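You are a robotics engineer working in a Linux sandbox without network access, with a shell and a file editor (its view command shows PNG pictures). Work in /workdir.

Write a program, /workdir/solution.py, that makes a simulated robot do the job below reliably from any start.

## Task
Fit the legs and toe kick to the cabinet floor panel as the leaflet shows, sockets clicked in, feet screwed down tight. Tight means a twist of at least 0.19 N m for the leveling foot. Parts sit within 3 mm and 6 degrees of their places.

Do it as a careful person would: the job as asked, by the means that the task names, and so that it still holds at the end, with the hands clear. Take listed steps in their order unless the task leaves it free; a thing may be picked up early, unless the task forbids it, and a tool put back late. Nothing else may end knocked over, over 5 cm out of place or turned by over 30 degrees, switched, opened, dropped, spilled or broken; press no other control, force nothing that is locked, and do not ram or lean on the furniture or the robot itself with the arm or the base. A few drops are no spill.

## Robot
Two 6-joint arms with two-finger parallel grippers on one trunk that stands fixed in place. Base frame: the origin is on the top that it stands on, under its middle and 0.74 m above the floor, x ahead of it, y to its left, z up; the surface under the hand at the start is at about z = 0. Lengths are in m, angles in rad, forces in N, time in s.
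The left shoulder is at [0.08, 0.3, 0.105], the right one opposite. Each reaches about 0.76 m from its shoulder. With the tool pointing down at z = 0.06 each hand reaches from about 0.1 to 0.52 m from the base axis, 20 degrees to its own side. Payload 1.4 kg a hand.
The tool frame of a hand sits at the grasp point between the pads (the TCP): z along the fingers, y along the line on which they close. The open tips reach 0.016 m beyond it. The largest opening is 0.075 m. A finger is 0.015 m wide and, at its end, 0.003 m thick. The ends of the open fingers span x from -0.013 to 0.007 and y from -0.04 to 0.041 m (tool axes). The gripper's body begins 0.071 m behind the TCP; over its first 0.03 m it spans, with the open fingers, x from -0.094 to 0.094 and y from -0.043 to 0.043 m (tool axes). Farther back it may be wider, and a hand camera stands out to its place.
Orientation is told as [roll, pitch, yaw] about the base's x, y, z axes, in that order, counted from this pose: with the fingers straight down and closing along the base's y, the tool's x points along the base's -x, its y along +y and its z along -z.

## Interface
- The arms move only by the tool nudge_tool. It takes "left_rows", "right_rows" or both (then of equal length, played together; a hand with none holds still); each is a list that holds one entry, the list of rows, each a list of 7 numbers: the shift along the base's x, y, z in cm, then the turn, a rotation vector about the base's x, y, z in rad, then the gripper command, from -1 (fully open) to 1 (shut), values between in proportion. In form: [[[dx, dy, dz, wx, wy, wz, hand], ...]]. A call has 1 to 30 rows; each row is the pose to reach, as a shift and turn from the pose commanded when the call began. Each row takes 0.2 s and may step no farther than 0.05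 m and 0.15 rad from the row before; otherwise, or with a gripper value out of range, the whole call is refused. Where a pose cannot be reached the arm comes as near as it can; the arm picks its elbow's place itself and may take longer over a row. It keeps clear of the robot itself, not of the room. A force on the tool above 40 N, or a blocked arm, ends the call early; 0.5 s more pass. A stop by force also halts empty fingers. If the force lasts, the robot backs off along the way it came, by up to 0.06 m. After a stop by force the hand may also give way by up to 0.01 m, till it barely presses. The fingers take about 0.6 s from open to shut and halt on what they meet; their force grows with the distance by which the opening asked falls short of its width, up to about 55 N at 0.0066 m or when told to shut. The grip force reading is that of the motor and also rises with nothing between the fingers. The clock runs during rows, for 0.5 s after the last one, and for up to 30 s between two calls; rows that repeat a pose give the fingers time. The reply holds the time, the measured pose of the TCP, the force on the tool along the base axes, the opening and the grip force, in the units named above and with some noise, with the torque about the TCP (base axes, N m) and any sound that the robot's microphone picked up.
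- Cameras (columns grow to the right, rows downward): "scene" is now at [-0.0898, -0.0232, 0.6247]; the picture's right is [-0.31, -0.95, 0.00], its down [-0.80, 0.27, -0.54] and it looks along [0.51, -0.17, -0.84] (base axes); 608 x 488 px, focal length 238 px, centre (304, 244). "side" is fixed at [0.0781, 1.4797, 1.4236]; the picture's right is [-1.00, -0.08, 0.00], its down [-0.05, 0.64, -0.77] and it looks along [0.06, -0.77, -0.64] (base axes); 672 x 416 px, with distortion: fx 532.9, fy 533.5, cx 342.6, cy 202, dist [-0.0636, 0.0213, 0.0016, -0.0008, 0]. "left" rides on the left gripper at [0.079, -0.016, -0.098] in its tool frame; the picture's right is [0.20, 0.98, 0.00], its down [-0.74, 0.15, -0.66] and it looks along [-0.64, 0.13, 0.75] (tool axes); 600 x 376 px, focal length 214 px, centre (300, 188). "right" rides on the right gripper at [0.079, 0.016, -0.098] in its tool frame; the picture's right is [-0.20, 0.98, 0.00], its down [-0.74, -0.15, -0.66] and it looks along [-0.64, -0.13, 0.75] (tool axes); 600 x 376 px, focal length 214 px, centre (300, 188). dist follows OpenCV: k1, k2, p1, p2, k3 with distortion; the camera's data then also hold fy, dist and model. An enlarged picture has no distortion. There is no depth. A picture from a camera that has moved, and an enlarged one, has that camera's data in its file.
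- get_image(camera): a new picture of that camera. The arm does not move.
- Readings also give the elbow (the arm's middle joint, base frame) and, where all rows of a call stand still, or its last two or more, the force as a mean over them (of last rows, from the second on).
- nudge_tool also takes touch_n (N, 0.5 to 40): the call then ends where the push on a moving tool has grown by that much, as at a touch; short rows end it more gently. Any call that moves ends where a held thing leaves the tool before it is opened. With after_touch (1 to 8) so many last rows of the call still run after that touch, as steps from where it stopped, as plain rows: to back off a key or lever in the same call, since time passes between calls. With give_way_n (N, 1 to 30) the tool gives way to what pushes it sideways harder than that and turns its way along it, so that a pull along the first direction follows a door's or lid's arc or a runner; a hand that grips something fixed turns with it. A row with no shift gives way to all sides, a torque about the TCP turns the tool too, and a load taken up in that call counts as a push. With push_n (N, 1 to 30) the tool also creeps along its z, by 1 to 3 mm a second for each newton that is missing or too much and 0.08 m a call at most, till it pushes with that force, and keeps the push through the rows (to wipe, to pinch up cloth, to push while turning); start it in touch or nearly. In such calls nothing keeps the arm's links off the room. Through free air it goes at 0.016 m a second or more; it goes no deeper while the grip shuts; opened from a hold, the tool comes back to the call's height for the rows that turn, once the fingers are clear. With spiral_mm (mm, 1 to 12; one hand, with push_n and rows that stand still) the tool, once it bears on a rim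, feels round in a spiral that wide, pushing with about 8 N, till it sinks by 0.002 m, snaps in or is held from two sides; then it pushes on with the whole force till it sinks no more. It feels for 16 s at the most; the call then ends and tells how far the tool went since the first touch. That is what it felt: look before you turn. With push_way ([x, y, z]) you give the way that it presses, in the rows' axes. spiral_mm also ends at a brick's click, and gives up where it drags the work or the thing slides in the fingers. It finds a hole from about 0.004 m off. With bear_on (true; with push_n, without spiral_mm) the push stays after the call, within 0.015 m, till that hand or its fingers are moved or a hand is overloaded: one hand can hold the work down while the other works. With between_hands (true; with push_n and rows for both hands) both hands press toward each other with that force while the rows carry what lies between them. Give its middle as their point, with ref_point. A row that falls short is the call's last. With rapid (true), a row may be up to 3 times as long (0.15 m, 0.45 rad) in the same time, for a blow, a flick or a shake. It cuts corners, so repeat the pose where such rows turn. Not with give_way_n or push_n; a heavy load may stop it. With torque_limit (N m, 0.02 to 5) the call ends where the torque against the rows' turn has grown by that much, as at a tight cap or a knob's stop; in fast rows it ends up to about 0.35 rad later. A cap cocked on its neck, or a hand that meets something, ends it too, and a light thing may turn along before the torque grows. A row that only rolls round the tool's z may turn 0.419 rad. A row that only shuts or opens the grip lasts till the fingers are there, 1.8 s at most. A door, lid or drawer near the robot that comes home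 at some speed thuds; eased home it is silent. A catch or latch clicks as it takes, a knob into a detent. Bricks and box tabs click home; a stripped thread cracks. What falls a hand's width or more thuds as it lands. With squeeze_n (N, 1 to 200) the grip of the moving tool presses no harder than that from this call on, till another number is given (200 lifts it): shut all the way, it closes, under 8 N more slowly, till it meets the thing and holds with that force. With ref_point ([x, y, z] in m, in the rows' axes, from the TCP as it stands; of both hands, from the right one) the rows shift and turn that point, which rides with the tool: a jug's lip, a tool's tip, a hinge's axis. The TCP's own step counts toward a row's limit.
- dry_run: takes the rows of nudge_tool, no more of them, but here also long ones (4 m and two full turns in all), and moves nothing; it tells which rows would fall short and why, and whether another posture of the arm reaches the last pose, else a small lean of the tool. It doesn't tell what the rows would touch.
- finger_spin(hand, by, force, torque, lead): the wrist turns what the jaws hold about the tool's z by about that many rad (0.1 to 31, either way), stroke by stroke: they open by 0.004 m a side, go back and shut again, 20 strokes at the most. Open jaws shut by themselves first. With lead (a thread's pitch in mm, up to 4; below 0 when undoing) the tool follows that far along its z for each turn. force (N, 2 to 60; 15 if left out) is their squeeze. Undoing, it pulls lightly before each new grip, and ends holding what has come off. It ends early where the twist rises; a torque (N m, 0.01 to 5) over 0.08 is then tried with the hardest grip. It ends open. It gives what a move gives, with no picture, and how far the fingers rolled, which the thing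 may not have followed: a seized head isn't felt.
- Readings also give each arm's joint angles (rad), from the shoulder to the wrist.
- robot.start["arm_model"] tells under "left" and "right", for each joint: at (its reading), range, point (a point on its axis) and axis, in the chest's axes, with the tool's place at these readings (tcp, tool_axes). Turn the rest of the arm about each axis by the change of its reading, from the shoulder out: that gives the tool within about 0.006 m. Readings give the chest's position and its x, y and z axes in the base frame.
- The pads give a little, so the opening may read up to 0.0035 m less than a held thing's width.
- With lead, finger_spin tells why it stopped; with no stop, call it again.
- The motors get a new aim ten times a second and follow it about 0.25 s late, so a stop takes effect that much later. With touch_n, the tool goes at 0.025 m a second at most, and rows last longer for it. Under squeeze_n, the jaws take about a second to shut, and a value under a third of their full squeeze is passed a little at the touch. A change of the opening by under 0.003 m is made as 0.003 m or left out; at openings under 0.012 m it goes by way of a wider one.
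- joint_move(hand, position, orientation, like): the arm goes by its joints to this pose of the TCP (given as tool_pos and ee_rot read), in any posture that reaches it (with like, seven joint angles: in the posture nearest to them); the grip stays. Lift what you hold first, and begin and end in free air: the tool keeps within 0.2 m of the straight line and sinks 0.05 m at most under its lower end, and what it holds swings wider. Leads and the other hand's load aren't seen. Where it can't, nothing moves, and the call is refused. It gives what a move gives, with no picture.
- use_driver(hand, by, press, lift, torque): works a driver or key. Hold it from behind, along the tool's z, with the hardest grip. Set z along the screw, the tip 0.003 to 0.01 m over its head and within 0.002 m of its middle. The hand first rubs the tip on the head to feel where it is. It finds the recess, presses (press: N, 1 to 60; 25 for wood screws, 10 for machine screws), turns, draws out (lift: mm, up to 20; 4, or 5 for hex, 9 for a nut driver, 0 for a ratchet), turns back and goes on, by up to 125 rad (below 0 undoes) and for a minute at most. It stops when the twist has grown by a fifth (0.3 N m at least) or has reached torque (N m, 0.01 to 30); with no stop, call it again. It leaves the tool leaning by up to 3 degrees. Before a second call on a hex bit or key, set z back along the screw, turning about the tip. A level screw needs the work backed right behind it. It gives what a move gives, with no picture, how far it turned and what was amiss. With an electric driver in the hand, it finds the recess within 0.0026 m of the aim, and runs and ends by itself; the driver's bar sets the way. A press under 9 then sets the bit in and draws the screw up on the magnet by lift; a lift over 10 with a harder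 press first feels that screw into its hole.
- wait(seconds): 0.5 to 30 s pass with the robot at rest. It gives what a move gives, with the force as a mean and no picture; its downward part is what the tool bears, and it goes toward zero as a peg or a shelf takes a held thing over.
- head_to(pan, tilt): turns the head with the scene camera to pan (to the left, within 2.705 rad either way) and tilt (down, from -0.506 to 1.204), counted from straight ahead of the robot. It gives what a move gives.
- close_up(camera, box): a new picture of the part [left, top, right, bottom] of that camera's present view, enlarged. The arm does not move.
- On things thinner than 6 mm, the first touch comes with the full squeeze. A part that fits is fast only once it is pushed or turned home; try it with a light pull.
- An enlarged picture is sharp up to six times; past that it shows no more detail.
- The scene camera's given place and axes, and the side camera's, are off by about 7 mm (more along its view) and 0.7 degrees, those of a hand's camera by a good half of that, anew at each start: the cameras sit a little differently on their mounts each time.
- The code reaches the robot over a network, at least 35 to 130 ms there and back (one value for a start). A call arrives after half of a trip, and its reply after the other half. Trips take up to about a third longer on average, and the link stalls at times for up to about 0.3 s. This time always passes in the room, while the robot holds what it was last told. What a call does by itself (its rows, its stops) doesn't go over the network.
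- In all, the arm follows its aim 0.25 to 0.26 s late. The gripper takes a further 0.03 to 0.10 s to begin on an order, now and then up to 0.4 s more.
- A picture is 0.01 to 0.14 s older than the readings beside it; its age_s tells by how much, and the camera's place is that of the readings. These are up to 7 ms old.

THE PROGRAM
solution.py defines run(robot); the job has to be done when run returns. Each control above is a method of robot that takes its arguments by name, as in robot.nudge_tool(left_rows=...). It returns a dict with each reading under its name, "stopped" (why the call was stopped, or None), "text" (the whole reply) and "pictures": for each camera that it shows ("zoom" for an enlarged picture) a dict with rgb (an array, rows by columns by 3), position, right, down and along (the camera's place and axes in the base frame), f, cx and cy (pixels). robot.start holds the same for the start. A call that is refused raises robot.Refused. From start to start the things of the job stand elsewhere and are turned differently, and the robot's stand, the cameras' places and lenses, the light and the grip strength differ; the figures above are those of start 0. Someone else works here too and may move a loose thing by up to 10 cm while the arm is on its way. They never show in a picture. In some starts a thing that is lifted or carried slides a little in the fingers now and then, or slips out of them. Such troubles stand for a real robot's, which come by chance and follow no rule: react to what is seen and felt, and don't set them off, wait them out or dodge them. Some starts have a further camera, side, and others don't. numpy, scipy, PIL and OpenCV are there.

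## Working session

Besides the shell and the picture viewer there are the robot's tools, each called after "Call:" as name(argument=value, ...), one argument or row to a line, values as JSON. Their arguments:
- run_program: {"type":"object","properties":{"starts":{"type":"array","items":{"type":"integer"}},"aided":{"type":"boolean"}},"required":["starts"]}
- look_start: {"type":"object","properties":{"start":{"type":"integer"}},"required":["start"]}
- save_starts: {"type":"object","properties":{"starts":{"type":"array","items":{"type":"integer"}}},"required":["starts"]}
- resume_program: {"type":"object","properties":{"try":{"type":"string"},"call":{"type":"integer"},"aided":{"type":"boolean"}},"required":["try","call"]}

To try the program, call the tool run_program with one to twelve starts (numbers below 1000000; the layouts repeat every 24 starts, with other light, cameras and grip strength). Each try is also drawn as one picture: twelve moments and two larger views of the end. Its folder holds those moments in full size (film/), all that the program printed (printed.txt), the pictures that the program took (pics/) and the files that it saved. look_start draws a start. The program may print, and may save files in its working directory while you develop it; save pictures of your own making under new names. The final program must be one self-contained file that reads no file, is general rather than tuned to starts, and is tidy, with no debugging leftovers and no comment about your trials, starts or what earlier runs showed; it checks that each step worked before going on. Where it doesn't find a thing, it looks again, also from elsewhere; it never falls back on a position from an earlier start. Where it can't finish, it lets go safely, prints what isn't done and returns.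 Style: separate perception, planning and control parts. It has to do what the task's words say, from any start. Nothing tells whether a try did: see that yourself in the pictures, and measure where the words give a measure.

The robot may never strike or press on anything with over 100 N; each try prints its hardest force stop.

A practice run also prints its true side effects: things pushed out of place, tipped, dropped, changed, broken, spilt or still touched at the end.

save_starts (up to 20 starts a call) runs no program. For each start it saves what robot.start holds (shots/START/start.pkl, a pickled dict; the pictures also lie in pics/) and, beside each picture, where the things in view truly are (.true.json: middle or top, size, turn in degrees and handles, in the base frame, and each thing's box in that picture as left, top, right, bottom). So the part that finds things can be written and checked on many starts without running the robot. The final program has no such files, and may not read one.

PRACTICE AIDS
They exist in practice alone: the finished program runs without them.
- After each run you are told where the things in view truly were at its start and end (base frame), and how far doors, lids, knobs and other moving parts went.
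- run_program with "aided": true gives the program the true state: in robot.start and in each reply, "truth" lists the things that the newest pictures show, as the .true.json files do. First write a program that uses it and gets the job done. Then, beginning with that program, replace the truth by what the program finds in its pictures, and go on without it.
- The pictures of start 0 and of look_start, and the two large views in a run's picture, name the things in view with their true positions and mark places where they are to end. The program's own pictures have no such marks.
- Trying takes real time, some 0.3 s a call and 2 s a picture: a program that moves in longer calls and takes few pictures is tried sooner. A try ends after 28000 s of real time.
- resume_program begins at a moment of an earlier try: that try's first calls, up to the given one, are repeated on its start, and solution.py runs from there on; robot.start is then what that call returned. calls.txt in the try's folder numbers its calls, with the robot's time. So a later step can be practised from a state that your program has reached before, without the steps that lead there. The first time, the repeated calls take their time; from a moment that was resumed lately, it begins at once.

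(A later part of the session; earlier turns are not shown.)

```bash
cd /workdir; cat src/30_kinematics.py src/70_control.py; cat dev/t10.py dev/ck.py
```

```text
# ======================================================================================
# Kinematics
# ======================================================================================

class Chain:
    """The six joints of one arm: a turning base, three parallel hinges, a wrist swing and a roll."""

    JOINTS = [0, 1, 3, 4, 5, 6]
    LEVEL = np.array([0, 0, np.pi / 2, 0, np.pi / 2, 0])
    MASSES = np.array([1.3, 0.9, 0.3, 0.35, 0.7])

    def __init__(self, model, chest):
        self.limits = np.array(model["range"])[self.JOINTS]
        self.start = self.zero = np.array(model["at"])[self.JOINTS]
        self.points = np.array(model["point"])[self.JOINTS] + chest
        self.axes = np.array(model["axis"])[self.JOINTS]
        self.axes /= length(self.axes)[:, None]
        self.tool = pose(nearest_rotation(np.transpose(model["tool_axes"])), np.add(model["tcp"], chest))
        tool, axes, points = self.frames(self.LEVEL)
        self.zero, self.points, self.axes = self.LEVEL, points, np.round(axes)
        self.tool = pose(np.round(tool[:3, :3]), tool[:3, 3])
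        self.base = points[0, :2]
        self.wrist = np.array([points[4, 0], self.base[1], points[5, 2]])

    def frames(self, angles):
        """The tool's pose and each joint's axis and place, for one posture or a stack of them."""
        angles = np.asarray(angles, float)
        turn, place = np.eye(3), np.zeros(angles.shape[:-1] + (3,))
        axes, points = [], []
        for i, (axis, point) in enumerate(zip(self.axes, self.points)):
            axes.append(np.broadcast_to(turn @ axis, place.shape))
            points.append(turn @ point + place)
            cross = np.cross(np.eye(3), axis)
            angle = (angles[..., i] - self.zero[i])[..., None, None]
            turn = turn @ (np.eye(3) + np.sin(angle) * cross + (1 - np.cos(angle)) * (cross @ cross))
            place = points[-1] - turn @ point
        return pose(turn, place) @ self.tool, np.stack(axes, axis=-2), np.stack(points, axis=-2)

    def forward(self, angles):
        return self.frames(angles)[0]

    def weight_torques(self, angles):
        tool, axes, points = self.frames(angles)
        centres = [(points[..., 1, :] + points[..., 2, :]) / 2, (points[..., 2, :] + points[..., 3, :]) / 2,
                   points[..., 3, :], points[..., 4, :], tool[..., :3, 3] - 0.11 * tool[..., :3, 2]]
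        torques = np.zeros(np.shape(angles))
        for link, (centre, mass) in enumerate(zip(centres, self.MASSES), start=1):
            levers = centre[..., None, :] - points[..., :link + 1, :]
            torques[..., :link + 1] += (np.cross(levers, -9.8 * mass * Z) * axes[..., :link + 1, :]).sum(axis=-1)
        return torques

    def backward(self, tool):
        """Joint angles for tool poses, elbow up; an elbow angle of zero where the arm is too short."""
        hand = tool @ inverse(self.tool)
        wrist = hand[..., :3, :3] @ self.wrist + hand[..., :3, 3]
        out = wrist[..., :2] - self.base
        bearing = np.arctan2(out[..., 1], out[..., 0])
        local = spin(-bearing)[..., :3, :3] @ hand[..., :3, :3]
        pitch = np.arctan2(-local[..., 2, 0], local[..., 0, 0])
        swing = np.arcsin(np.clip(local[..., 1, 0], -1, 1))
        roll = np.arctan2(-local[..., 1, 2], local[..., 1, 1])
        plane = self.points[:, 0] - self.base[0] + 1j * self.points[:, 2]
        upper, fore = plane[2] - plane[1], plane[3] - plane[2]
        span = length(out) + 1j * wrist[..., 2] - (self.wrist[0] - self.points[3, 0]) * np.exp(-1j * pitch) - plane[1]
        bend = np.arccos(np.clip((abs(span) ** 2 - abs(upper) ** 2 - abs(fore) ** 2) / (2 * abs(upper * fore)), -1, 1))
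        shoulder = np.angle(upper * (abs(upper) + abs(fore) * np.exp(-1j * bend)) / span)
        elbow = bend - np.angle(upper / fore)
        turns = [bearing * self.axes[0, 2], shoulder, elbow, wrapped(pitch - shoulder - elbow),
                 swing * self.axes[4, 2], roll * self.axes[5, 0]]
        angles = np.stack(turns, axis=-1) + self.zero
        angles[..., 2] *= bend > 0
        return angles

    def slack(self, angles):
        """How far the posture is from the nearest joint stop or from a stretched elbow."""
        room = np.minimum(angles - self.limits[:, 0], self.limits[:, 1] - angles).min(axis=-1)
        return np.minimum(room, angles[..., 2] - 0.55)


# ======================================================================================
# Control: one arm
# ======================================================================================

USUAL_TRAIL = np.r_[3 * MM * Z, 0, 0, 0]
TRAIL_STEP = np.repeat([8 * MM, 1.5 * DEG], 3)


class Arm:
    """Moves one arm.  Its joints are springs with friction: they trail their aims, and push as far as these lead."""

    STIFFNESS = np.array([80, 80, 80, 10, 10, 10])
    SHAKE = np.outer([1, 0, -0.8, 0, 0.6, 0, -0.4, 0], [0.010, 0, 0, 0, 0.018, 0.016])

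    def __init__(self, robot, scene, hand):
        self.robot, self.scene, self.hand, self.model = robot, scene, hand, scene.arms[hand]
        self.chain, self.aim = self.model.chain, self.model.angles
        self.grip, self.load, self.heard, self.adrift = -1.0, None, "", False
        self.trail, self.twist = USUAL_TRAIL, 0.0

    def take(self, reply):
        rotation = Rotation.from_euler("xyz", reply[self.hand + "_ee_rot"]).as_matrix() @ TOOL_DOWN
        self.model.read(self.chain.backward(pose(rotation, reply[self.hand + "_tool_pos"])))
        self.model.opening, self.twist = reply[self.hand + "_width"], reply[self.hand + "_ft_torque"][2]
        self.heard += " ".join(line for line in reply["text"].splitlines() if line.startswith("heard"))
        self.reply = reply  #DEV

    def rows(self, aims):
        steps = difference(self.chain.forward(aims), self.chain.forward(self.aim)) * np.repeat([100, 1], 3)
        return {self.hand + "_rows": [np.c_[steps, np.full(len(steps), self.grip)].tolist()]}

    def can_reach(self, tool, rise, force):
        """Asks the robot, where the hand gets near its body, whether it will come down to this pose and push there."""
        postures = self.model.postures(raised(tool, np.array([0, -0.02, rise])))
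        postures = np.vstack([postures, self.pushing(tool, 1.1 * force)]) if force else postures
        space = Space(self.scene, self.hand, MAX_OPENING, alone=True)
        for posture in postures[space.own_gap(*arm_spheres(self.model, postures, space.on_tool)) < 0.025]:
            if "no clear posture" in self.robot.dry_run(**self.rows(np.linspace(self.aim, posture, 9)[1:]))["text"]:
                self.scene.refusals[self.hand].append(postures[0])
                note("REFUSED", self.hand, tool[:3, 3], postures[0])  #DEV
                return False
        return True

    def send(self, aims, grip=None):
        """Plays a row for each aim, and more where the step to it is too long."""
        aims, self.grip = self.spaced(aims, 0.045, at_least=1), self.grip if grip is None else grip
        for batch in np.array_split(aims, 1 + (len(aims) - 1) // 30):
            reply = self.robot.nudge_tool(**self.rows(batch))
            self.take(reply)
            note_move(self, None)  #DEV
            short = re.search(r"out of reach.*?\(row (\d+): (.*?);", reply["text"])
            if reply["stopped"]:
                self.aim, self.adrift = self.model.angles, True
                raise Stopped(reply["stopped"])
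            if short:
                self.aim, self.adrift = np.vstack([self.aim, batch])[int(short[1]) - 1:][:2].mean(axis=0), True
                self.scene.refusals[self.hand].append(self.model.angles)
                raise Stopped(short[2])
            self.aim = batch[-1]

    def anchor(self):
        """Rows count from the pose last commanded.  After a stop that is unknown, so this commands one outright."""
        angles, tool = self.model.angles, self.chain.forward(self.model.angles)
        orientation = Rotation.from_matrix(tool[:3, :3] @ TOOL_DOWN).as_euler("xyz")
        with contextlib.suppress(self.robot.Refused):
            self.take(self.robot.joint_move(hand=self.hand, position=tool[:3, 3].tolist(),
                                            orientation=orientation.tolist(), like=np.insert(angles, 2, 0.0).tolist()))
            self.aim, self.adrift = angles, False
            note_move(self, "ANCHOR")  #DEV

    def spaced(self, aims, pace, at_least=0):
        """Aims along straight moves of the joints through these, with the tool going at most so far in a row."""
        fine = np.vstack([self.aim] + [np.linspace(a, b, 9)[1:] for a, b in zip([self.aim, *aims], aims)])
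        tools = self.chain.forward(fine)
        steps = difference(tools[1:], tools[:-1])
        rows = np.maximum(length(steps[:, :3]) / pace, length(steps[:, 3:]) / 0.135).reshape(-1, 8) + 1e-9
        if at_least:
            rows *= np.ceil(rows.sum(axis=1, keepdims=True)) / rows.sum(axis=1, keepdims=True)
        rows = np.r_[0, np.cumsum(rows)]
        marks = np.linspace(0, rows[-1], 1 + max(1, int(np.ceil(rows[-1] - 1e-6))))[1:]
        return np.transpose([np.interp(marks, rows, joint) for joint in fine.T])

    def postures(self, tools):
        postures = self.model.postures(tools)
        if not np.isfinite(postures).all() or self.chain.slack(postures).min() < -0.1:
            raise Setback("out of reach")
        return postures

    def travel(self, goal, extra=(), opening=None):
        """Goes round the obstacles to a posture."""
        space = Space(self.scene, self.hand, max(self.model.opening, opening or 0), self.load, extra=extra, slide=SLIDE)
        for via in space.path(goal, self.scene.random):
            self.send(self.spaced([via], 0.035), None if opening is None else grip_command(opening))
        if self.adrift:
            self.anchor()

    def move(self, tool, pace=0.015):
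        """Moves the tool straight to a pose."""
        start = self.model.frame
        step = difference(tool, start)
        shares = np.linspace(0, 1, 2 + int(length(step[:3]) / 0.015 + length(step[3:]) / 0.2))[1:]
        self.send(self.spaced(self.postures(nudged(start, np.outer(shares, step))), pace))

    def rise(self, height):
        self.move(raised(self.model.frame, height))

    def get_clear(self):
        """Rises, as far as the arm can, till the hand and its load are off everything."""
        heights = np.arange(0, 0.081, 0.008)
        postures = self.model.postures(raised(self.model.frame, heights))
        gaps = Space(self.scene, self.hand, self.model.opening, self.load, alone=True).clearances(postures).min(axis=1)
        reachable = np.minimum.accumulate(self.chain.slack(postures)) > 0
        best = np.argmax(np.minimum(gaps, 0.012) * reachable + reachable + (gaps < 0.012) * 0.01 * heights)
        if best:
            self.rise(heights[best] + 2 * MM)

    def descend(self, tool, height=0.02, free=True):
        """Comes straight down on a pose from so high above it, and returns by how much it missed.

        A fading shake at the top frees the joints that hardly turn on the way down.  If the way is free, how far
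        the tool trails is learnt for the next time.
        """
        aimed = nudged(tool, -self.trail)
        way = self.postures(raised(aimed, np.linspace(height, 0, 2 + int(height / 0.008))))
        below = (aimed[2, 3] + height - self.model.frame[2, 3]) > 0.008
        lift = [self.postures(raised(self.model.frame, 0.008))] if below else []
        self.send(np.vstack([*lift, way[0], way[0] + self.SHAKE, way[1:]]))
        miss = difference(self.model.frame, tool)
        learnt = free * np.clip(np.repeat([0.7, 0.5], 3) * miss, -TRAIL_STEP, TRAIL_STEP)
        self.trail = np.clip(self.trail + learnt, -2 * TRAIL_STEP, 2 * TRAIL_STEP)
        return miss

    def lower(self, tool):
        """Carries a downward stroke on to a pose."""
        heights = np.linspace(self.model.frame[2, 3] - tool[2, 3], 0, 5)[1:]
        self.send(self.postures(raised(nudged(tool, -self.trail), heights)))

    def pushing(self, tools, force, sideways=np.zeros(3)):
        """Aims at which the tool, held at these poses, pushes down with this force and so much sideways."""
        postures = self.postures(tools)
        tool, axes, joints = self.chain.frames(postures)
        levers = np.cross(axes, apply(tool, [self.load.pose.value[:3, 3] if self.load else PAD]) - joints)
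        push = sideways - np.multiply.outer(force, Z)
        return postures + (levers @ push[..., None])[..., 0] / self.STIFFNESS

    def holds(self, kind):
        return -5 * MM < self.model.opening - kind.width < 2.5 * MM

    def set_grip(self, command):
        self.send(np.array([self.aim] * 2), command)

    def look(self, zoom_on=None):
        """A picture from this hand's camera; enlarged, if points in the room are given to zoom on."""
        if zoom_on is None:
            return View(self.scene, self.hand, self.robot.get_image(camera=self.hand)["pictures"][self.hand])
        whole = self.robot.start["pictures"][self.hand]
        size = np.array(whole["rgb"].shape[1::-1])
        points = apply(inverse(self.model.frame @ self.model.mount.value), zoom_on)
        pixels = points[:, :2] / points[:, 2:] * whole["f"] + (whole["cx"], whole["cy"])
        half = size / 2 * np.clip(((np.ptp(pixels, axis=0) + 20) / size).max(), 0.3, 1.0)
        middle = np.clip((pixels.min(axis=0) + pixels.max(axis=0)) / 2, half, size - half)
        box = np.r_[middle - half, middle + half].astype(int).tolist()
        return View(self.scene, self.hand, self.robot.close_up(camera=self.hand, box=box)["pictures"]["zoom"])


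def grip_command(opening):
    return float(np.clip(1 - 2 * opening / MAX_OPENING, -1, 1))
# panel-only replay: collects matches with a wide prior, then batch solve
from ck import *
import sys
def setup(run,upto):
    L=[e for e in load(run,False) if e[0]<=upto]
    for e in L:
        for p in e[3]['pictures'].values(): p['rgb']=cv2.imdecode(p['rgb'],1)
    class R: start=L[0][3]; Refused=KeyboardInterrupt
    DEVS.out=open('/tmp/o.txt','w'); return L,Job(R())
if __name__=='__main__':
    L,job=setup(sys.argv[1],int(sys.argv[2])); sc=job.scene; est=sc.estimate; s0=est.save(); got=[]
    acc=View.accept
    def accept(self,thing,m): got.append((DEVS.n,self.arm,self.arm.angles,m)); acc(self,thing,m)
    View.accept=accept
    for e in L[1:]:
        DEVS.n=e[0]
        if e[1]=='nudge_tool': [a.take(e[3]) for a in job.arms.values()]
        if e[1]=='get_image':
            h=e[2]['camera']; v=View(sc,h,e[3]['pictures'][h])
            v.track(sc.panel) if sc.panel.known else v.find_panel()
    P=sc.panel.pose.value; est.restore(s0); sc.panel.put(None,P,lying(.02,6*DEG)); sd=np.sqrt(np.diag(est.spread))
    for n,arm,ang,m in got:
        arm.read(ang); pr=lambda: arm.camera().inverse()@sc.panel.belief()
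        b=pr(); S=est.spread_of(b)+np.linalg.inv(m.information+1e-6*np.eye(6))+2*FIT_FLOOR; d=difference(m.frame,b.frame)
        est.correct(pr,m,max(1,length(m.frame[:3,3])/.22)**2*FIT_FLOOR)
        print(n,arm.hand,'q %.2f chi %.1f'%(m.quality,d@np.linalg.solve(S,d)),np.round(1e3*d,1),np.round(1e3*np.sqrt(np.diag(S)),1))
    for a in sc.arms.values(): print(a.hand,'base',np.round(1e3*difference(a.base.value,a.stand),1),'bends',np.round(a.bends.value/sd[a.bends.span],1),'mount',np.round(1e3*difference(a.mount.value,a.read_mount),1))
# offline access to a checkpoint:  from ck import *; job=ck('035_start9',268)
import sys,glob,json,pickle,os,builtins,__main__
from ld import *
exec(''.join(open(f).read() for f in sorted(glob.glob('/workdir/src/*.py'))+['/workdir/dev/hooks.py']))
def ck(run,n):
    cwd=os.getcwd(); os.chdir('/tmp')
    class R: Refused=KeyboardInterrupt
    job,more=restore(R(),run,n); os.chdir(cwd); DEVS.out=sys.stdout; return job
def why(space,tools,rise):
    flat=tools.reshape(-1,4,4); P=space.arm.postures(raised(flat,np.array([[0],[.5],[1]])*rise))
    sl=space.arm.chain.slack(P); g=space.clearances(P.reshape(-1,6)).reshape(3,len(flat),-1)
    return P,sl,g
class Done(BaseException): pass
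def replay(run,n,upto,draw=None,patch=None):
    """runs the job from checkpoint n on the logged replies"""
    L={e[0]:e for e in load(run,False) if n<e[0]<=upto}
    class R:
        Refused=KeyboardInterrupt
        def __getattr__(s,k):
            def f(**kw):
                while DEVS.n in L and L[DEVS.n][1]!=k and k in('get_image','close_up'): 
                    e=L[DEVS.n]; [a.take(e[3]) for a in job.arms.values() if e[1]=='nudge_tool']; DEVS.n+=1
                if DEVS.n not in L: raise Done
                if L[DEVS.n][1]!=k:
                    DEVS.n-=1; j=max(i for i in L if i<=DEVS.n and L[i][1]=='nudge_tool'); return L[j][3] if k!='dry_run' else {'text':''}
                d=dict(L[DEVS.n][3]); d['pictures']={c:dict(p,rgb=cv2.imdecode(p['rgb'],1)) for c,p in d['pictures'].items()}; return d
            return f
    os.chdir('/tmp'); job,more=restore(R(),run,n); DEVS.out=sys.stdout; DEVS.draw=draw
    try:
        for seat in job.seats:
            if not seat.done: job.complete(seat)
    except Done: pass
    return job
def overlay(view,shape,frame,thing=None,scale=2,crop=True):
    fit=view.fit(shape,thing); e=fit.edges(frame,10**4); px=view.picture.pixels(apply(frame,e[:,:3])); ag=view.picture.agreement(frame[None],e,1.0)[0]
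    im=cv2.resize((255*(view.picture.rgb/255)**.55).astype(np.uint8),None,fx=scale,fy=scale,interpolation=cv2.INTER_CUBIC)
    for p,a in zip(px,ag): cv2.circle(im,tuple(np.round(((p+.5)*scale-.5)*16).astype(int)),20,(0,255,0) if a>.4 else (255,0,0),-1,cv2.LINE_AA,4)
    if crop and len(px):
        lo=np.maximum((px.min(0)-20)*scale,0).astype(int); hi=((px.max(0)+20)*scale).astype(int); im=im[lo[1]:hi[1],lo[0]:hi[0]]
    return im
```

```bash
cd /workdir/dev; python3 t10.py 050_start120 45; echo; python3 t10.py 050_start112 45;  echo; python3 t10.py 049_start102 45; sed -n 1,60p ../runs/050_start120/out.txt | cut -c1-200
```

```text
3 left q 0.92 chi 3.3 [ -1.3  -5.6 -34.8   4.6 -77.8  -9.5] [30.7 24.2 27.  51.4 86.  91.8]
5 left q 0.84 chi 5.0 [ -0.6  11.1   4.7 -17.3   4.1   1.4] [ 8.3  6.6  4.7 13.7 12.1 11.5]
8 right q 0.83 chi 10.5 [ -9.1 -29.5 -10.7 136.4 -46.5  26.7] [20.8 18.5 17.5 51.  54.1 48. ]
11 left q 0.88 chi 1.3 [ 1.3 -0.9  0.5  2.9  2.6  1.5] [2.2 2.1 1.4 7.5 6.7 6.7]
14 right q 0.85 chi 259.5 [-10.1  16.    6.8 -24.6 -30.4  20.7] [1.6 2.2 2.2 7.3 7.1 7.1]
17 left q 0.86 chi 0.9 [-0.1 -0.5 -0.1  5.   1.4 -1.7] [1.6 1.4 1.3 6.8 6.  5.6]
20 right q 0.83 chi 235.8 [-19.1  -7.9  13.4  16.1 -37.9 -25.6] [2.  2.5 2.  8.3 6.9 6.1]
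22 right q 0.85 chi 144.9 [  0.2  20.3  -3.3 -49.5   9.4  -0.7] [1.9 1.9 1.2 6.7 6.2 6.4]
24 right q 0.88 chi 83.4 [  8.8   6.    9.6 -42.8  -7.8   5.7] [ 15318.9 129393.9  70522.3 977059.   20073.7 147629. ]
27 left q 0.81 chi 1.4 [-0.6 -0.7  1.5  2.  -2.1  0.3] [1.8 2.  2.4 9.2 5.6 5.7]
30 right q 0.88 chi 44.6 [-4.6 -1.1  5.5 -0.7 -9.5  0.7] [1.  1.3 1.3 8.5 5.2 5.1]
32 right q 0.91 chi 34.1 [ -0.4   0.8   5.5 -14.1  -6.4  10.3] [1.3 1.  1.2 6.6 6.2 5.1]
34 right q 0.86 chi 6.9 [-1.9 -1.  -0.4  3.9 -3.  -1.8] [0.9 0.8 0.9 5.6 5.5 4.7]
36 right q 0.88 chi 46.4 [  5.5  -2.    6.8 -15.8  -9.2   3.4] [ 1.3  1.4  2.2 12.4 14.1  8.7]
42 right q 0.87 chi 17.2 [-2.7 -1.   2.2  3.7  4.3  5.9] [1.1 1.2 1.1 6.4 5.  4.7]
left base [ -8.   -0.8  -3.8   5.8 -13.3  58. ] bends [-2.7 -0.3  0.5  1.7 -0.1  1.1  0.9  0.1  0.3 -0.2  0.1] mount [-4.1  2.8  4.7 -0.1 -3.8 -0.1]
right base [ 8.  -2.3  9.8  7.9 -9.6 71.8] bends [ 3.6  0.   2.8 -3.3  0.9 -0.8  0.7  0.7 -1.4 -0.5 -0.1] mount [-1.5 -2.2  4.6  0.2  1.4 -0.5]

3 right q 0.89 chi 6.9 [   7.4   27.8   40.3 -133.8   12.8  -17. ] [27.5 17.4 25.9 52.1 97.9 78.1]
6 left q 0.78 chi 4.2 [-25.3  39.2  19.6 -68.  -43.3 -56.4] [26.2 26.1 17.9 52.  64.7 49.6]
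9 right q 0.83 chi 68.2 [ -8.4  16.9   4.8 -17.9 -23.8  -0.5] [ 3.4  4.2  2.4 16.  11.6  9.1]
12 left q 0.81 chi 0.8 [-0.7  0.3  0.5 -1.8 -4.6 -5.2] [1.8 1.9 2.2 7.  7.1 7.8]
15 right q 0.84 chi 28.7 [ 1.4 -4.6 -2.2 15.4 -1.4 -8.7] [1.6 1.2 1.2 6.3 6.1 5.8]
18 left q 0.87 chi 1.4 [ 0.4  0.5 -1.6 -3.1  3.4  0.3] [2.5 2.3 1.7 8.5 7.2 6.9]
21 right q 0.85 chi 11.9 [ 6.9  2.6 -0.2 -5.7  5.1 12.3] [2.5 2.  1.5 8.  7.4 7.1]
23 right q 0.83 chi 128.7 [  1.9 -10.7  -6.5  26.2   1.4  -0.5] [1.5 1.1 0.9 7.  5.7 5.1]
29 right q 0.89 chi 29.5 [ -5.9  -1.   -4.6  20.    0.7 -13.2] [ 1.5  1.9  2.1 10.7  9.   6.7]
31 right q 0.86 chi 37.2 [ 5.7  2.2 -1.1 -2.6  7.9 13.9] [1.1 0.9 1.1 6.7 7.  5.3]
left base [ -1.7  -0.2  -2.2   9.2 -12.8  -2.9] bends [ 0.2  0.2  0.4  1.5  1.  -0.2 -0.1  0.1  0.1  0.1 -0. ] mount [ 1.5 -2.   1.7  0.5 -2.6 -1.4]
right base [  2.6   0.3  -4.7 -12.9  -7.1 -19.9] bends [-1.  -0.3  0.3  2.8 -0.8 -0.4  0.8  0.4  1.3 -1.5 -0.3] mount [-1.7 -0.2  3.6  0.2  2.7 -0.7]

14 right q 0.85 chi 4.7 [ 21.5 -23.8 -18.   74.5  51.8  55.8] [27.7 21.6 19.8 49.6 87.3 91.1]
17 left q 0.81 chi 1.5 [-27.7   2.3   3.  -13.  -48.7 -17.6] [25.8 24.1 17.8 51.1 60.7 55.2]
20 right q 0.84 chi 1.5 [ 1.  -2.5  1.7  7.   0.5  3.9] [ 3.   3.8  3.5 11.3  8.7 11.3]
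23 left q 0.77 chi 1.4 [ 0.8 -4.6 -0.1  5.6  4.4  2.1] [ 3.5  4.   2.4 10.3  7.9  9.3]
26 right q 0.84 chi 1.7 [ 1.2 -0.7  0.6  4.   2.   6.9] [2.7 2.4 1.9 9.8 7.6 6.8]
29 left q 0.80 chi 1.8 [-1.2 -1.6 -2.4  6.6 -3.2 -2.5] [2.9 2.  2.2 8.1 8.6 6.6]
32 right q 0.83 chi 197.3 [10.3 -6.5 -2.1 13.2 23.8 -6. ] [1.  1.  0.9 5.4 5.3 5.3]
34 right q 0.85 chi 17.6 [-3.9 -2.8 -5.7  4.9 -5.8 -5.6] [ 2.1  2.   2.9 11.9 11.1  7.8]
37 left q 0.72 chi 1.9 [-0.5 -2.4 -1.6  1.4 -3.8 -0.9] [2.  2.7 1.9 7.1 7.  7.6]
39 left q 0.55 chi 1.0 [-0.7 -2.   0.6  2.3 -1.5  4. ] [12.7  5.8 49.5 33.3 74.2 40.7]
42 right q 0.83 chi 16.8 [ 1.8  2.4  3.  -8.8 -5.1  5.7] [1.3 1.  1.3 7.4 7.2 5.4]
44 right q 0.90 chi 6.3 [ 2.8  2.2 -0.6  4.6 -2.5  7.3] [1.4 1.6 1.9 9.3 6.  7.1]
left base [ -1.1   1.   -2.1   4.  -21.5  11.5] bends [-0.5  0.2 -0.3 -0.5  0.5  0.7  0.6 -0.2 -0.3  0.9  0.1] mount [-3.9  1.4  4.4 -2.  -4.7 -0.1]
right base [  0.9  -1.7  -1.6  -3.7 -10.5  18.8] bends [ 0.7 -0.2 -0.5 -1.8 -0.5  0.1  0.8 -0.6 -2.5  1.9 -0. ] mount [ 0.4 -0.4 -5.   7.  -1.8  3.5]
[0 0s] mount left 0.863737761457336
[0 0s] mount right 0.8036651653813415
[0 0s] checkpoint 0 []
[1 2s]   move right t 2.3 tool [ 187.8 -457.7  197.5] lead [ -141   387     2   -40     6 -1001] F [-0.8, -0.8, -3.4] T [-0.15, 0.01, 0.07] w 0.0749  
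[2 4s]   move left t 4.5 tool [255.   85.3 185.2] lead [ -669   445  -258   -23    16 -1149] F [5.8, -3.2, 4.1] T [0.1, 0.07, -0.08] w 0.0749  
[3 5s]     try floor panel q 0.48 n 260 s 6.8 d 0.48 [ 509 -205   32] None 
[3 5s]     try floor panel q 0.92 n 199 s 9.2 d 0.37 [ 296 -189   22] None 
[3 5s]     FOUND floor panel q 0.92 n 199 s 9.2 d 0.37 [ 298 -169    1] True 
[3 5s] missing ['toe kick board', 'leaflet', 'leg socket', 'leg socket', 'leg socket', 'leg socket', 'kick board clip', 'kick board clip', 'leg post', 'leg post', 'leg post', 'leg post', 'leveling foo
[4 9s]   move left t 9.3 tool [177.7  -2.1 194.8] lead [-625 -193  287  -21  -37 1793] F [-2.2, 7.0, -6.0] T [-0.07, -0.06, 0.09] w 0.0749  
[5 11s]     track floor panel q 0.84 n 260 s 4.5 d 0.40 [ 297 -180    6] True 
[6 16s]   move left t 14.3 tool [189.  451.  200.3] lead [2172  549 -490   97    8 -582] F [0.6, 0.5, -0.8] T [-0.04, -0.06, -0.1] w 0.0749  
[7 19s]   move right t 16.8 tool [ 183.1 -184.5  170.4] lead [-1416   301  -308   140   115  -384] F [2.1, -2.9, -0.7] T [0.02, -0.02, 0.14] w 0.0749  
[8 20s]     track floor panel q 0.84 n 260 s 10.3 d 0.32 [ 268 -172  -23] True 
[9 22s]   move right t 19.6 tool [ 189.7 -450.7  198.3] lead [1364 -348  328 -232 -103  298] F [-0.2, 4.3, -5.7] T [-0.13, -0.07, -0.11] w 0.0749  
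[10 26s]   move left t 25.0 tool [274.8  70.7 207. ] lead [-1897  -192    95   177   -64  1290] F [1.2, 0.0, 0.9] T [0.1, 0.11, 0.06] w 0.0749  
[11 27s]     track floor panel q 0.88 n 260 s 1.3 d 0.43 [ 305 -165    0] True 
[12 31s]   move left t 30.4 tool [192.4 456.9 202.2] lead [ 1882   200   -94  -180    58 -1285] F [3.3, 1.3, 2.3] T [0.06, -0.04, -0.06] w 0.0749  
[13 33s]   move right t 33.2 tool [ 265.2 -119.4  184.3] lead [-1375  -188    40   168   107  -624] F [-0.8, -0.9, -0.8] T [-0.09, 0.06, 0.1] w 0.0749  
[14 34s]    MOVED floor panel 0.22 [ 11.32 -15.89   4.94  -4.88 -10.79 -43.07]
[14 34s]     track floor panel q 0.84 n 260 s 30.3 d 0.30 [ 315 -180    5] True 
[15 37s]   move right t 36.3 tool [ 191.7 -452.8  200.7] lead [1386  239  -76 -189  -96  611] F [2.0, 0.7, -1.2] T [-0.03, -0.06, -0.08] w 0.0749  
[16 39s]   move left t 40.1 tool [199.5  24.3 175.2] lead [-1863  -179   -37   318    61 -1099] F [0.1, 4.8, -2.4] T [0.01, -0.01, -0.06] w 0.0749  
[17 40s]    MOVED floor panel 0.48 [-11.41  14.23  -0.62  -2.05   7.83  38.07]
[17 40s]     track floor panel q 0.86 n 260 s 19.4 d 0.38 [ 307 -162   -1] True 
[18 43s]   move left t 44.2 tool [191.  456.3 198.4] lead [1878  166   55 -331  -55 1114] F [-0.6, -0.6, -4.6] T [-0.02, -0.11, -0.01] w 0.0749  
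[19 46s]   move right t 47.6 tool [ 291.2 -304.1  179.1] lead [-975    5 -133  188  -33  794] F [-0.1, -1.6, 1.6] T [0.08, 0.01, 0.06] w 0.0749  
[20 46s]    MOVED floor panel 0.35 [ 11.39 -13.55  -1.11 -10.89  -4.06 -38.19]
[20 46s]     track floor panel q 0.83 n 260 s 16.7 d 0.32 [ 320 -176   -1] True 
[20 46s] calibrated [True, True, True, True, True, True]
[20 46s] checkpoint 20 []
[21 48s]   move right t 50.3 tool [ 98.6 -64.  205.4] lead [ -964     9    90   -96   197 -1757] F [-1.0, -3.2, -5.0] T [0.0, -0.14, 0.04] w 0.0749  
[22 49s]     track floor panel q 0.86 n 260 s 12.1 d 0.43 [ 322 -181    4] True 
[22 50s]     try toe kick board q 0.76 n 260 s 0.4 d 0.50 [386  77   4] None 
[22 50s]     try toe kick board q 0.77 n 260 s 0.4 d 0.50 [386  77   4] None 
[22 50s]     try toe kick board q 0.76 n 260 s 1.8 d 0.50 [386  77   4] None 
[22 50s]     try toe kick board None
[22 50s]     try toe kick board None
[22 50s]     try toe kick board None
[22 50s]     try leaflet q 0.44 n 136 s 0.1 d 0.64 [266 420   1] None 
[22 50s]     try leaflet q 0.74 n 39 s 3.6 d 0.58 [ 507 -192    0] None 
[22 50s]     try leaflet q 0.36 n 85 s 15.1 d 0.55 [176 347  -9] None 
[22 51s]     try leg socket q 0.74 n 106 s 1.9 d 0.42 [206 137  -2] [0.02 0.65 0.04] 
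[22 51s]     try leg socket q 0.67 n 115 s 0.9 d 0.45 [167 215  -2] [0.01 0.9  0.03] 
[22 51s]     try leg socket q 0.38 n 119 s 1.8 d 0.49 [ 86 297  -3] [0.01 0.9  0.03] 
[22 51s]     try leg socket q 0.38 n 119 s 5.9 d 0.49 [ 85 295  -2] [0.01 0.9  0.03] 
[22 51s]     try leg socket q 0.67 n 115 s 18.0 d 0.45 [166 214  -1] [0.01 0.91 0.03] 
[22 51s]     try leg socket q 0.67 n 115 s 5.8 d 0.45 [167 214  -1] [0.01 0.9  0.03] 
[22 51s]     try leg socket q 0.74 n 106 s 8.5 d 0.41 [205 136  -2] [0.02 0.65 0.04] 
[22 51s]     try kick board clip q 0.42 n 112 s 0.2 d 0.43 [159 199   0] [0.02 0.65 0.04] 
[22 51s]     try kick board clip q 0.42 n 99 s 1.6 d 0.43 [219 148  -1] [0.02 0.65 0.04] 
[22 51s]     try kick board clip q 0.41 n 109 s 8.3 d 0.42 [212 140   0] [0.02 0.65 0.04] 
[22 51s]     try kick board clip q 0.35 n 113 s 0.1 d 0.50 [ 88 304   0] [0.02 0.65 0.04] 
[22 51s]     try kick board clip q 0.47 n 62 s 1.1 d 0.30 [ 38 -25   1] [0.04 0.49 0.09] 
[22 52s]     try leg post q 0.39 n 99 s 1.6 d 0.29 [ 34 -39   3] [0.04 0.49 0.09] 
[22 53s]     try leveling foot q 0.38 n 91 s 2.6 d 0.43 [153 185  -3] [0.04 0.49 0.09] 
[22 53s]     try leveling foot q 0.38 n 84 s 3.6 d 0.41 [211 133   0] [0.04 0.49 0.09] 
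[22 53s]     try leveling foot q 0.42 n 96 s 1.7 d 0.51 [243 254  -2] [0.04 0.49 0.09] 
[22 53s]     try leveling foot q 0.50 n 45 s 0.1 d 0.30 [46 -9  0] [0.03 0.48 0.05] 
[22 53s]     try leveling foot q 0.40 n 91 s 19.7 d 0.43 [155 187  -6] [0.03 0.48 0.05] 
```

```bash
cd /workdir; cat src/40_vision.py; cat dev/hooks.py; cat dev/ld.py
```

```text
# ======================================================================================
# Perception: edge models in single pictures.  Poses here are in the camera's frame.
# ======================================================================================

class Picture:
    def __init__(self, rgb, focal, centre):
        self.rgb, self.focal, self.centre = rgb, focal, np.asarray(centre, float)
        self.size = np.array(rgb.shape[1::-1])
        self.smooth = cv2.GaussianBlur(rgb.astype(np.float32), (0, 0), 0.8)
        self.light = cv2.GaussianBlur(self.smooth.mean(axis=2), (0, 0), 3) + 20
        self.noise, self.fields = None, {}
        self.fields[0] = self.thin_edges()

    @classmethod
    def of(cls, data, gains=1.0):
        return cls(data["rgb"] * np.float32(gains), data["f"], (data["cx"] - 0.5, data["cy"] - 0.5))

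    def thin_edges(self):
        """Per pixel: the doubled-angle direction of the edge there, with a length that saturates at 1."""
        dx, dy = (cv2.Sobel(self.smooth, cv2.CV_32F, *order, scale=0.125) for order in ((1, 0), (0, 1)))
        xx, yy, xy = (dx * dx).mean(axis=2), (dy * dy).mean(axis=2), (dx * dy).mean(axis=2)
        slope, doubled = np.sqrt(xx + yy), np.arctan2(2 * xy, xx - yy)
        contrast = slope / self.light
        self.noise = max(0.008, 2.2 * np.percentile(contrast, 35))
        across = np.dstack([np.cos(doubled / 2), np.sin(doubled / 2)])
        grid = np.dstack(np.meshgrid(*map(np.arange, self.size)))
        crest = (slope >= self.sample(slope, grid + across)) & (slope > self.sample(slope, grid - across))
        weight = crest * contrast ** 4 / (contrast ** 4 + self.noise ** 4)
        return np.dstack([weight * np.cos(doubled), weight * np.sin(doubled)]).astype(np.float32)

    def field(self, blur):
        if blur not in self.fields:
            self.fields[blur] = cv2.GaussianBlur(self.fields[0], (0, 0), blur) * np.float32(2.5 * blur)
        return self.fields[blur]

    @staticmethod
    def sample(image, pixels, border=cv2.BORDER_REPLICATE):
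        pixels = np.clip(pixels, -1e3, 1e4).astype(np.float32)
        return cv2.remap(image, pixels[..., 0], pixels[..., 1], cv2.INTER_LINEAR, borderMode=border)

    def pixels(self, points):
        return points[..., :2] / np.maximum(points[..., 2:], 1e-3) * self.focal + self.centre

    def rays(self, pixels):
        return np.c_[(np.asarray(pixels, float) - self.centre) / self.focal, np.ones(len(pixels))]

    def shows(self, points, border=4):
        pixels = self.pixels(points)
        return (points[..., 2] > 0.03) & np.all((pixels > border) & (pixels < self.size - 1 - border), axis=-1)

    def trace(self, frames, edges):
        """Where edge samples fall in the picture, and their directions there."""
        points = apply(frames, edges[:, :3])
        tangents = edges[:, 3:] @ np.swapaxes(frames[..., :3, :3], -1, -2)
        along = tangents[..., :2] * points[..., 2:] - points[..., :2] * tangents[..., 2:]
        return points, self.pixels(points), along / (length(along)[..., None] + 1e-12)

    def agreement(self, frames, edges, blur):
        """For each of a stack of poses and each sample: 1 on an edge that runs its way, 0 on none."""
        _, pixels, along = self.trace(frames, edges)
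        field = self.sample(self.field(blur), pixels, cv2.BORDER_CONSTANT)
        a, b = along[..., 0], along[..., 1]
        return np.clip(field[..., 0] * (b * b - a * a) - field[..., 1] * 2 * a * b, -0.5, 1.0)

    def crossings(self, pixels, along, reach):
        """Signed distances to the edges that cross each sample's normal; infinite where there is none."""
        normals = np.c_[along[:, 1], -along[:, 0]]
        steps = np.arange(-reach - 2, reach + 3)
        line = pixels[:, None] + steps[:, None] * normals[:, None]
        profile = np.mean([self.sample(self.smooth, line + k * along[:, None]) for k in range(-2, 3)], axis=0)
        slope = np.sqrt(np.mean((profile[:, 2:] - profile[:, :-2]) ** 2, axis=2)) / 2
        before, here, after = slope[:, :-2], slope[:, 1:-1], slope[:, 2:]
        grain = self.noise * self.sample(self.light, pixels[:, None])
        least = np.maximum(0.7 * grain, 0.25 * here.max(axis=1)[:, None])
        offsets = steps[2:-2] + 0.5 * (before - after) / np.minimum(before - 2 * here + after, -1e-9)
        return normals, np.where((here >= before) & (here > after) & (here > least), offsets, np.inf)

    def blue_only(self):
        red, green, blue = np.moveaxis(self.smooth, 2, 0)
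        blueness = np.clip(((blue - red) / (blue + red + 20) - 0.08) / 0.12, 0, 1) * (blue > green)
        closed = cv2.morphologyEx(blueness.astype(np.float32), cv2.MORPH_CLOSE, np.ones((7, 7)))
        return Picture(np.dstack([200 * closed] * 3).astype(np.uint8), self.focal, self.centre)

    def colours_at(self, points):
        return self.sample(self.smooth, self.pixels(points)[None])[0]

    def orange_at(self, points):
        red, green, _ = self.colours_at(points).T
        return (red - green) / (red + green + 10)

    def straight_lines(self, shortest):
        crests = (length(self.fields[0]) > 0.6).astype(np.uint8)
        lines = cv2.HoughLinesP(crests, 1, 0.5 * DEG, shortest // 2, minLineLength=shortest, maxLineGap=3)
        lines = np.zeros((0, 2, 2)) if lines is None else lines.reshape(-1, 2, 2).astype(float)
        return lines[np.argsort(-length(lines[:, 0] - lines[:, 1]))]


class Match:
    """A fitted pose, the information that the picture gives about it, and how well the edges agree."""

    def __init__(self, frame, information, pull, quality, count, surprise):
        self.frame, self.information, self.pull = frame, information, pull
        self.quality, self.count, self.surprise = quality, count, surprise

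    @property
    def merit(self):
        return self.quality - 0.002 * self.surprise


class EdgeFit:
    """Fits one shape to one picture.  Blockers are (shape, pose, margin) of what may stand in front of it."""

    def __init__(self, picture, shape, blockers=()):
        self.picture, self.shape, self.blockers = picture, shape, blockers

    def unblocked(self, points):
        seen = self.picture.shows(points)
        for shape, frame, margin in self.blockers:
            if not seen.any():
                break
            middle = apply(frame, shape.middle)[0]
            if length(np.cross(points[seen], middle) / length(points[seen])[:, None]).min() < shape.radius + margin:
                back = inverse(frame)
                seen[seen] = ~shape.hides(back[:3, 3], apply(back, points[seen]), margin)
        return seen

    def edges(self, frame, most=260):
        edges = self.shape.edges_from(inverse(frame)[:3, 3])
        edges = edges[self.unblocked(apply(frame, edges[:, :3]))]
        return edges[np.linspace(0, len(edges) - 1, min(most, len(edges))).astype(int)]

    def quality(self, frame, blur=1.0):
        edges = self.edges(frame)
        return (self.picture.agreement(frame[None], edges, blur).mean(), len(edges)) if len(edges) else (0.0, 0)

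    def gradients(self, frame, points, normals):
        """How far each sample moves along its normal, in pixels, per unit step of the pose."""
        sideways = np.c_[normals, -(normals * points[:, :2]).sum(axis=1) / points[:, 2]]
        sideways *= self.picture.focal / points[:, 2:]
        return np.c_[sideways, np.cross(points - frame[:3, 3], sideways)]

    def search(self, guess, spread, keep=4):
        """Promising poses within the prior, by sampling it ever more finely."""
        edges = self.edges(guess, 120)
        points, _, along = self.picture.trace(guess, edges)
        gradients = self.gradients(guess, points, np.c_[along[:, 1], -along[:, 0]])
        blur = np.sqrt(np.mean(np.sum(gradients @ spread * gradients, axis=1)))
        if blur < 1.0:
            return [guess]
        random, root, width = np.random.default_rng(0), np.linalg.cholesky(spread), 1.2
        parents, count = np.zeros((1, 6)), int(np.clip(150 * blur, 400, 2500))
        while True:
            draws = parents[np.arange(count) % len(parents)]
            draws[len(parents):] += width * random.normal(size=(count - len(parents), 6))
            level = float(np.clip(np.round(0.3 * blur * width), 1, 8))
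            scores = self.picture.agreement(nudged(guess, draws @ root.T), edges, level).mean(axis=1)
            parents = draws[np.argsort(0.002 * np.sum(draws ** 2, axis=1) - scores)[:count // 16]]
            width *= 0.55
            if blur * width < 0.6:
                break
        chosen = []
        for step in parents @ root.T:
            if len(chosen) < keep and all(np.abs(gradients @ (step - other)).mean() > 1.5 for other in chosen):
                chosen.append(step)
        return [nudged(guess, step) for step in chosen]

    def refine(self, frame, guess, spread):
        prior = np.linalg.inv(spread)
        for reach in (5, 3, 2):
            edges = self.edges(frame)
            if len(edges) < 12:
                return None
            points, pixels, along = self.picture.trace(frame, edges)
            normals, offsets = self.picture.crossings(pixels, along, reach)
            gradients = self.gradients(frame, points, normals)
            noise = (0.4 ** 2 + (0.15 * MM * self.picture.focal / points[:, 2]) ** 2) * max(1.0, len(edges) / 40)
            away, step = difference(frame, guess), np.zeros(6)
            for _ in range(4):
                errors = offsets - (gradients @ step)[:, None]
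                errors = errors[np.arange(len(edges)), np.abs(errors).argmin(axis=1)]
                weights = 1 / (1 + (errors / (0.45 * reach)) ** 2) ** 2 / noise
                errors = np.where(np.isfinite(errors), errors, 0)
                information, pull = (gradients.T * weights) @ gradients, gradients.T @ (weights * errors)
                change = np.linalg.solve(information + prior, pull - prior @ (away + step))
                step += change
            frame = nudged(frame, step)
        away = difference(frame, guess)
        return Match(frame, information, pull - information @ change, *self.quality(frame), away @ prior @ away)

    def best(self, guess, spread):
        if len(self.edges(guess)) < 12:
            return None
        spread = spread + variances([0.02 * MM] * 3, [0.01 * DEG] * 3)
        matches = [self.refine(start, guess, spread) for start in [guess] + self.search(guess, spread)]
        return max(filter(None, matches), key=lambda match: match.merit, default=None)

    def best_spin(self, frame, period):
        """The turn about the pose's own axis at which the edges agree best, if it stands out."""
        turns = np.arange(-period / 2, period / 2, 3 * DEG)
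        scores = np.array([self.quality(frame @ spin(turn), 1.5)[0] for turn in turns])
        return turns[scores.argmax()] if scores.max() - np.median(scores) > 0.035 else None

    def slot_spin(self, frame):
        """The turn that puts a clip's slot where the picture is orange outside the ring, if it stands out."""
        slot = np.vstack([solid.edges()[:, :3] for solid in CLIP.shape.solids[2:]])
        slot += 0.15 * (slot.mean(axis=0) - slot)
        least = 0.68 * np.median(self.picture.orange_at(apply(frame, ring(0.0225, 0.022))))
        turns, back, scores = np.arange(-180, 180, 4) * DEG, inverse(frame), []
        for points in apply(frame @ spin(turns), slot):
            telling = self.unblocked(points) & ~CLIP.probe.hides(back[:3, 3], apply(back, 2 * points), 1 * MM)
            scores.append(np.mean(telling * np.where(self.picture.orange_at(points) > least, 1, -1)))
        best = np.argmax(scores)
        rival = np.max(scores, where=abs(wrapped(turns - turns[best])) > 50 * DEG, initial=0)
        self.scores = np.round([scores[best], rival], 2)  #DEV
        return turns[best] if scores[best] > 0.15 + rival else None


def on_plane(picture, camera, pixels, height):
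    """Where the sight lines through the pixels meet a level plane; camera is its pose in the room."""
    rays = picture.rays(pixels) @ camera[:3, :3].T
    return camera[:3, 3] + rays * ((height - camera[2, 3]) / np.minimum(rays[:, 2:], -1e-3))


def scan_patches(fit, camera, rests, centres, size):
    """Poses in the room, best first, at which the shape may lie in one of its resting poses on square patches."""
    view, found = inverse(camera), []
    offsets = np.arange(-size / 2, size / 2, 2.5 * MM)
    grid = pose(position=np.array(list(itertools.product(offsets, offsets, [0.0]))))
    for centre, rest in itertools.product(centres, rests):
        middle = shift(*centre) @ rest
        edges = fit.shape.edges_from((inverse(middle) @ camera)[:3, 3])
        edges = edges[::1 + len(edges) // 70]
        scores = fit.picture.agreement(view @ grid @ middle, edges, 1.5).mean(axis=1)
        if scores.max() > 0.25:
            found.append((scores.max(), grid[scores.argmax()] @ middle))
    return [frame for _, frame in sorted(found, key=lambda item: -item[0])]


def scan_lines(fit, camera, rails, inside):
    """Poses in the room, best first, that lay a long level edge of the shape on a straight line in the picture.

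    A rail is a resting pose that puts such an edge along the y axis, with that edge's height.
    """
    view, found = inverse(camera), []
    slides = pose(position=np.outer(np.arange(-0.2, 0.2, 4 * MM), Y))
    for line, (rest, height) in itertools.product(fit.picture.straight_lines(36)[:70], rails):
        ends = on_plane(fit.picture, camera, line, height)
        run, middle = ends[1] - ends[0], ends.mean(axis=0)
        if not inside(middle) or length(run) > 0.45:
            continue
        for sense in (-1, 1):
            rail = shift(*middle[:2]) @ spin(np.arctan2(-sense * run[0], sense * run[1]))
            edges = fit.shape.edges_from((inverse(rail @ rest) @ camera)[:3, 3])[::2]
            if len(edges):
                frames = rail @ slides @ rest
                scores = fit.picture.agreement(view @ frames, edges, 2.0).mean(axis=1)
                found.append((scores.max(), frames[scores.argmax()]))
    return [frame for _, frame in sorted(found, key=lambda item: -item[0])]


def scan_label(blue, camera):
    """Poses in the room at which the panel may lie, going by its blue label, which the lettering may cut in two."""
    count, regions = cv2.connectedComponents((blue.rgb[..., 0] > 100).astype(np.uint8))
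    pieces = [on_plane(blue, camera, np.argwhere(regions == region)[:, ::-1], PANEL_TOP) for region in range(1, count)]
    pieces = [piece[:, :2] for piece in pieces if len(piece) > 40 and length(piece).max() < 0.8]
    found = []
    for pair in itertools.combinations_with_replacement(pieces, 2):
        middle, sides, angle = cv2.minAreaRect((np.vstack(pair) / MM).astype(np.float32))
        if 130 < max(sides) < 300 and 8 < min(sides) < 50:
            across = angle * DEG + (np.pi / 2 if sides[0] > sides[1] else 0)
            found += [shift(*np.multiply(middle, MM)) @ spin(across + turn) @ shift(-0.109) for turn in (0, np.pi)]
    return found

# ---------------- dev hooks ----------------
import pickle, time
class DEVS: out=None; truth=[]; n=0; draw=None; t0=time.time(); log=None
class Logged:
    def __init__(s,robot):
        s.r=robot; s.start=robot.start; s.Refused=robot.Refused; DEVS.t0=time.time()
        DEVS.log=open('log.pkl','wb'); DEVS.out=open('out.txt','w'); s.dump('start',{},robot.start,0)
        np.set_printoptions(precision=2,suppress=True,linewidth=190)
    def dump(s,name,kw,r,dt):
        d=dict(r); d['pictures']={c:{k:(v if k!='rgb' else cv2.imencode('.jpg',v,[1,97,cv2.IMWRITE_JPEG_SAMPLING_FACTOR,cv2.IMWRITE_JPEG_SAMPLING_FACTOR_444])[1]) for k,v in p.items()} for c,p in (r.get('pictures') or {}).items()}
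        if r.get('truth'): DEVS.truth=r['truth']
        pickle.dump((DEVS.n,name,kw,d,dt),DEVS.log); DEVS.log.flush()
    def __getattr__(s,name):
        if name.startswith('__') or name=='r': raise AttributeError(name)
        def f(**kw):
            t=time.time(); DEVS.n+=1; r=getattr(s.r,name)(**kw); s.dump(name,kw,r,time.time()-t); return r
        return f
def note(*a): print("[%d %.0fs]"%(DEVS.n,time.time()-DEVS.t0),*a,file=DEVS.out,flush=True)
NAMES={'floor panel':('base floor','cabinet floor panel')}
def truth_of(kind,frame):
    c=apply(frame,kind.shape.middle)[0]
    ts=[t for t in DEVS.truth if t['name'] in NAMES.get(kind.name,(kind.name,))]
    if not ts: return ''
    t=min(ts,key=lambda t:length(np.array(t['centre'])-c))
    return 'err %s yaw %.1f tilt %s/%.1f'%(np.round(1e3*(c-t['centre']),1),wrapped(heading(frame)/DEG-90-t['yaw'],min(180,kind.period/DEG)),t.get('tilt'),lean(frame)/DEG)
def note_fit(tag,view,thing,m,extra,frame=None):
    if m is None: return note('   ',tag,thing.kind.name,None)
    W=view.camera@m.frame
    if tag!='try' or m.quality>0.35: note('   ',tag,thing.kind.name,'q %.2f n %d s %.1f'%(m.quality,m.count,m.surprise),'d %.2f'%length(m.frame[:3,3]),np.round(1e3*W[:3,3]).astype(int),extra,truth_of(thing.kind,W))
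    if DEVS.draw: DEVS.draw(tag,view,thing,m,extra)
def note_scene(scene):
    note('missing',[t.kind.name for t in scene.missing()])
def note_move(arm,opt):
    r=arm.reply; h=arm.hand
    note('  move',h,'t %.1f'%r['t'],'tool',np.round(1e3*arm.model.frame[:3,3],1),'lead',np.round(1e3*(arm.aim-arm.model.angles)).astype(int),'F',r[h+'_contact_force'],'T',r[h+'_ft_torque'],'w',r[h+'_width'],opt or '',('STOP '+r['stopped'][11:75]) if r['stopped'] else '',*[l for l in r['text'].split('\n') if not l.startswith(('left','right','chest','head','t:','stopped','truth'))])
POST_STAND,BOARD_STAND=STANDS[POST],STANDS[BOARD]
def _names():
    g=globals(); d={id(v):k for k,v in g.items() if isinstance(v,(type,Kind,Shape)) and getattr(v,'__module__',None)==Kind.__module__}
    return d
def checkpoint(job,**more):
    names=_names()
    class P(pickle.Pickler):
        def persistent_id(s,o):
            if isinstance(o,Logged): return 'ROBOT'
            if isinstance(o,Picture): return 'PICTURE'
            return names.get(id(o))
    with open('ck_%d.pkl'%DEVS.n,'wb') as f: P(f).dump((job,more,DEVS.n,job.arms['left'].robot.start['pictures']['left']['f']))
    note('checkpoint',DEVS.n,list(more))
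def restore(robot,run,n):
    start=pickle.load(open('/workdir/runs/%s/log.pkl'%run,'rb'))[3]
    for p in start['pictures'].values(): p['rgb']=cv2.imdecode(p['rgb'],1)
    class R:
        def __getattr__(s,k): return start if k=='start' else getattr(robot,k)
    lg=Logged(R())
    class U(pickle.Unpickler):
        def persistent_load(s,k): return lg if k=='ROBOT' else Picture.of(start['pictures']['right']) if k=='PICTURE' else globals()[k]
    job,more,DEVS.n,_=U(open('/workdir/runs/%s/ck_%d.pkl'%(run,n),'rb')).load()
    return job,more
def wrench(arm):
    h=arm.hand; W=np.r_[arm.reply[h+'_contact_force'],arm.reply[h+'_ft_torque']]
    tool,axes,joints=arm.chain.frames(arm.model.angles); J=np.c_[np.cross(axes,tool[:3,3]-joints),axes]
    return J@W
def true_near(kind,p):
    ts=[t for t in DEVS.truth if t['name'] in NAMES.get(kind.name,(kind.name,))]
    return min(ts,key=lambda t:length(np.array(t['centre'])-p)) if ts else None
def refresh(job):
    old=job.seats; job.seats=leaflet_seats()
    for a,b in zip(old,job.seats): b.part,b.done,b.unchecked_by=a.part,a.done,getattr(a,'unchecked_by',None)
def go_on(robot,run,n):
    job,more=restore(robot,run,n); refresh(job)
    for seat in job.seats:
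        if not seat.done:
            if not job.persist(lambda: job.complete(seat)): break
    job.persist(job.withdraw,4); print([s.kind.name for s in job.seats if not s.done])
import pickle, cv2, numpy as np, glob
np.set_printoptions(precision=4,suppress=True,linewidth=160)
def load(run,decode=True):
    out=[]; f=open(glob.glob(f'/workdir/runs/{run}/log.pkl')[0],'rb')
    while True:
        try: e=pickle.load(f)
        except Exception: break
        if decode:
            for p in e[3]['pictures'].values(): p['rgb']=cv2.imdecode(p['rgb'],1)
        out.append(e)
    return out
def mont(ims,cols,out='/workdir/pics/a.png',scale=1,labels=None):
    ims=[cv2.resize(i,None,fx=scale,fy=scale,interpolation=cv2.INTER_AREA if scale<1 else cv2.INTER_CUBIC) for i in ims]
    ims=[i if i.ndim==3 else np.dstack([i]*3) for i in ims]
    h=max(i.shape[0] for i in ims); w=max(i.shape[1] for i in ims)
    W=np.zeros((h*((len(ims)+cols-1)//cols),w*cols,3),np.uint8)
    for j,i in enumerate(ims):
        W[j//cols*h:j//cols*h+i.shape[0],j%cols*w:j%cols*w+i.shape[1]]=i
        if labels: cv2.putText(W,str(labels[j]),(j%cols*w+3,j//cols*h+14),0,0.5,(255,255,0),1)
    cv2.imwrite(out,W[...,::-1])
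```

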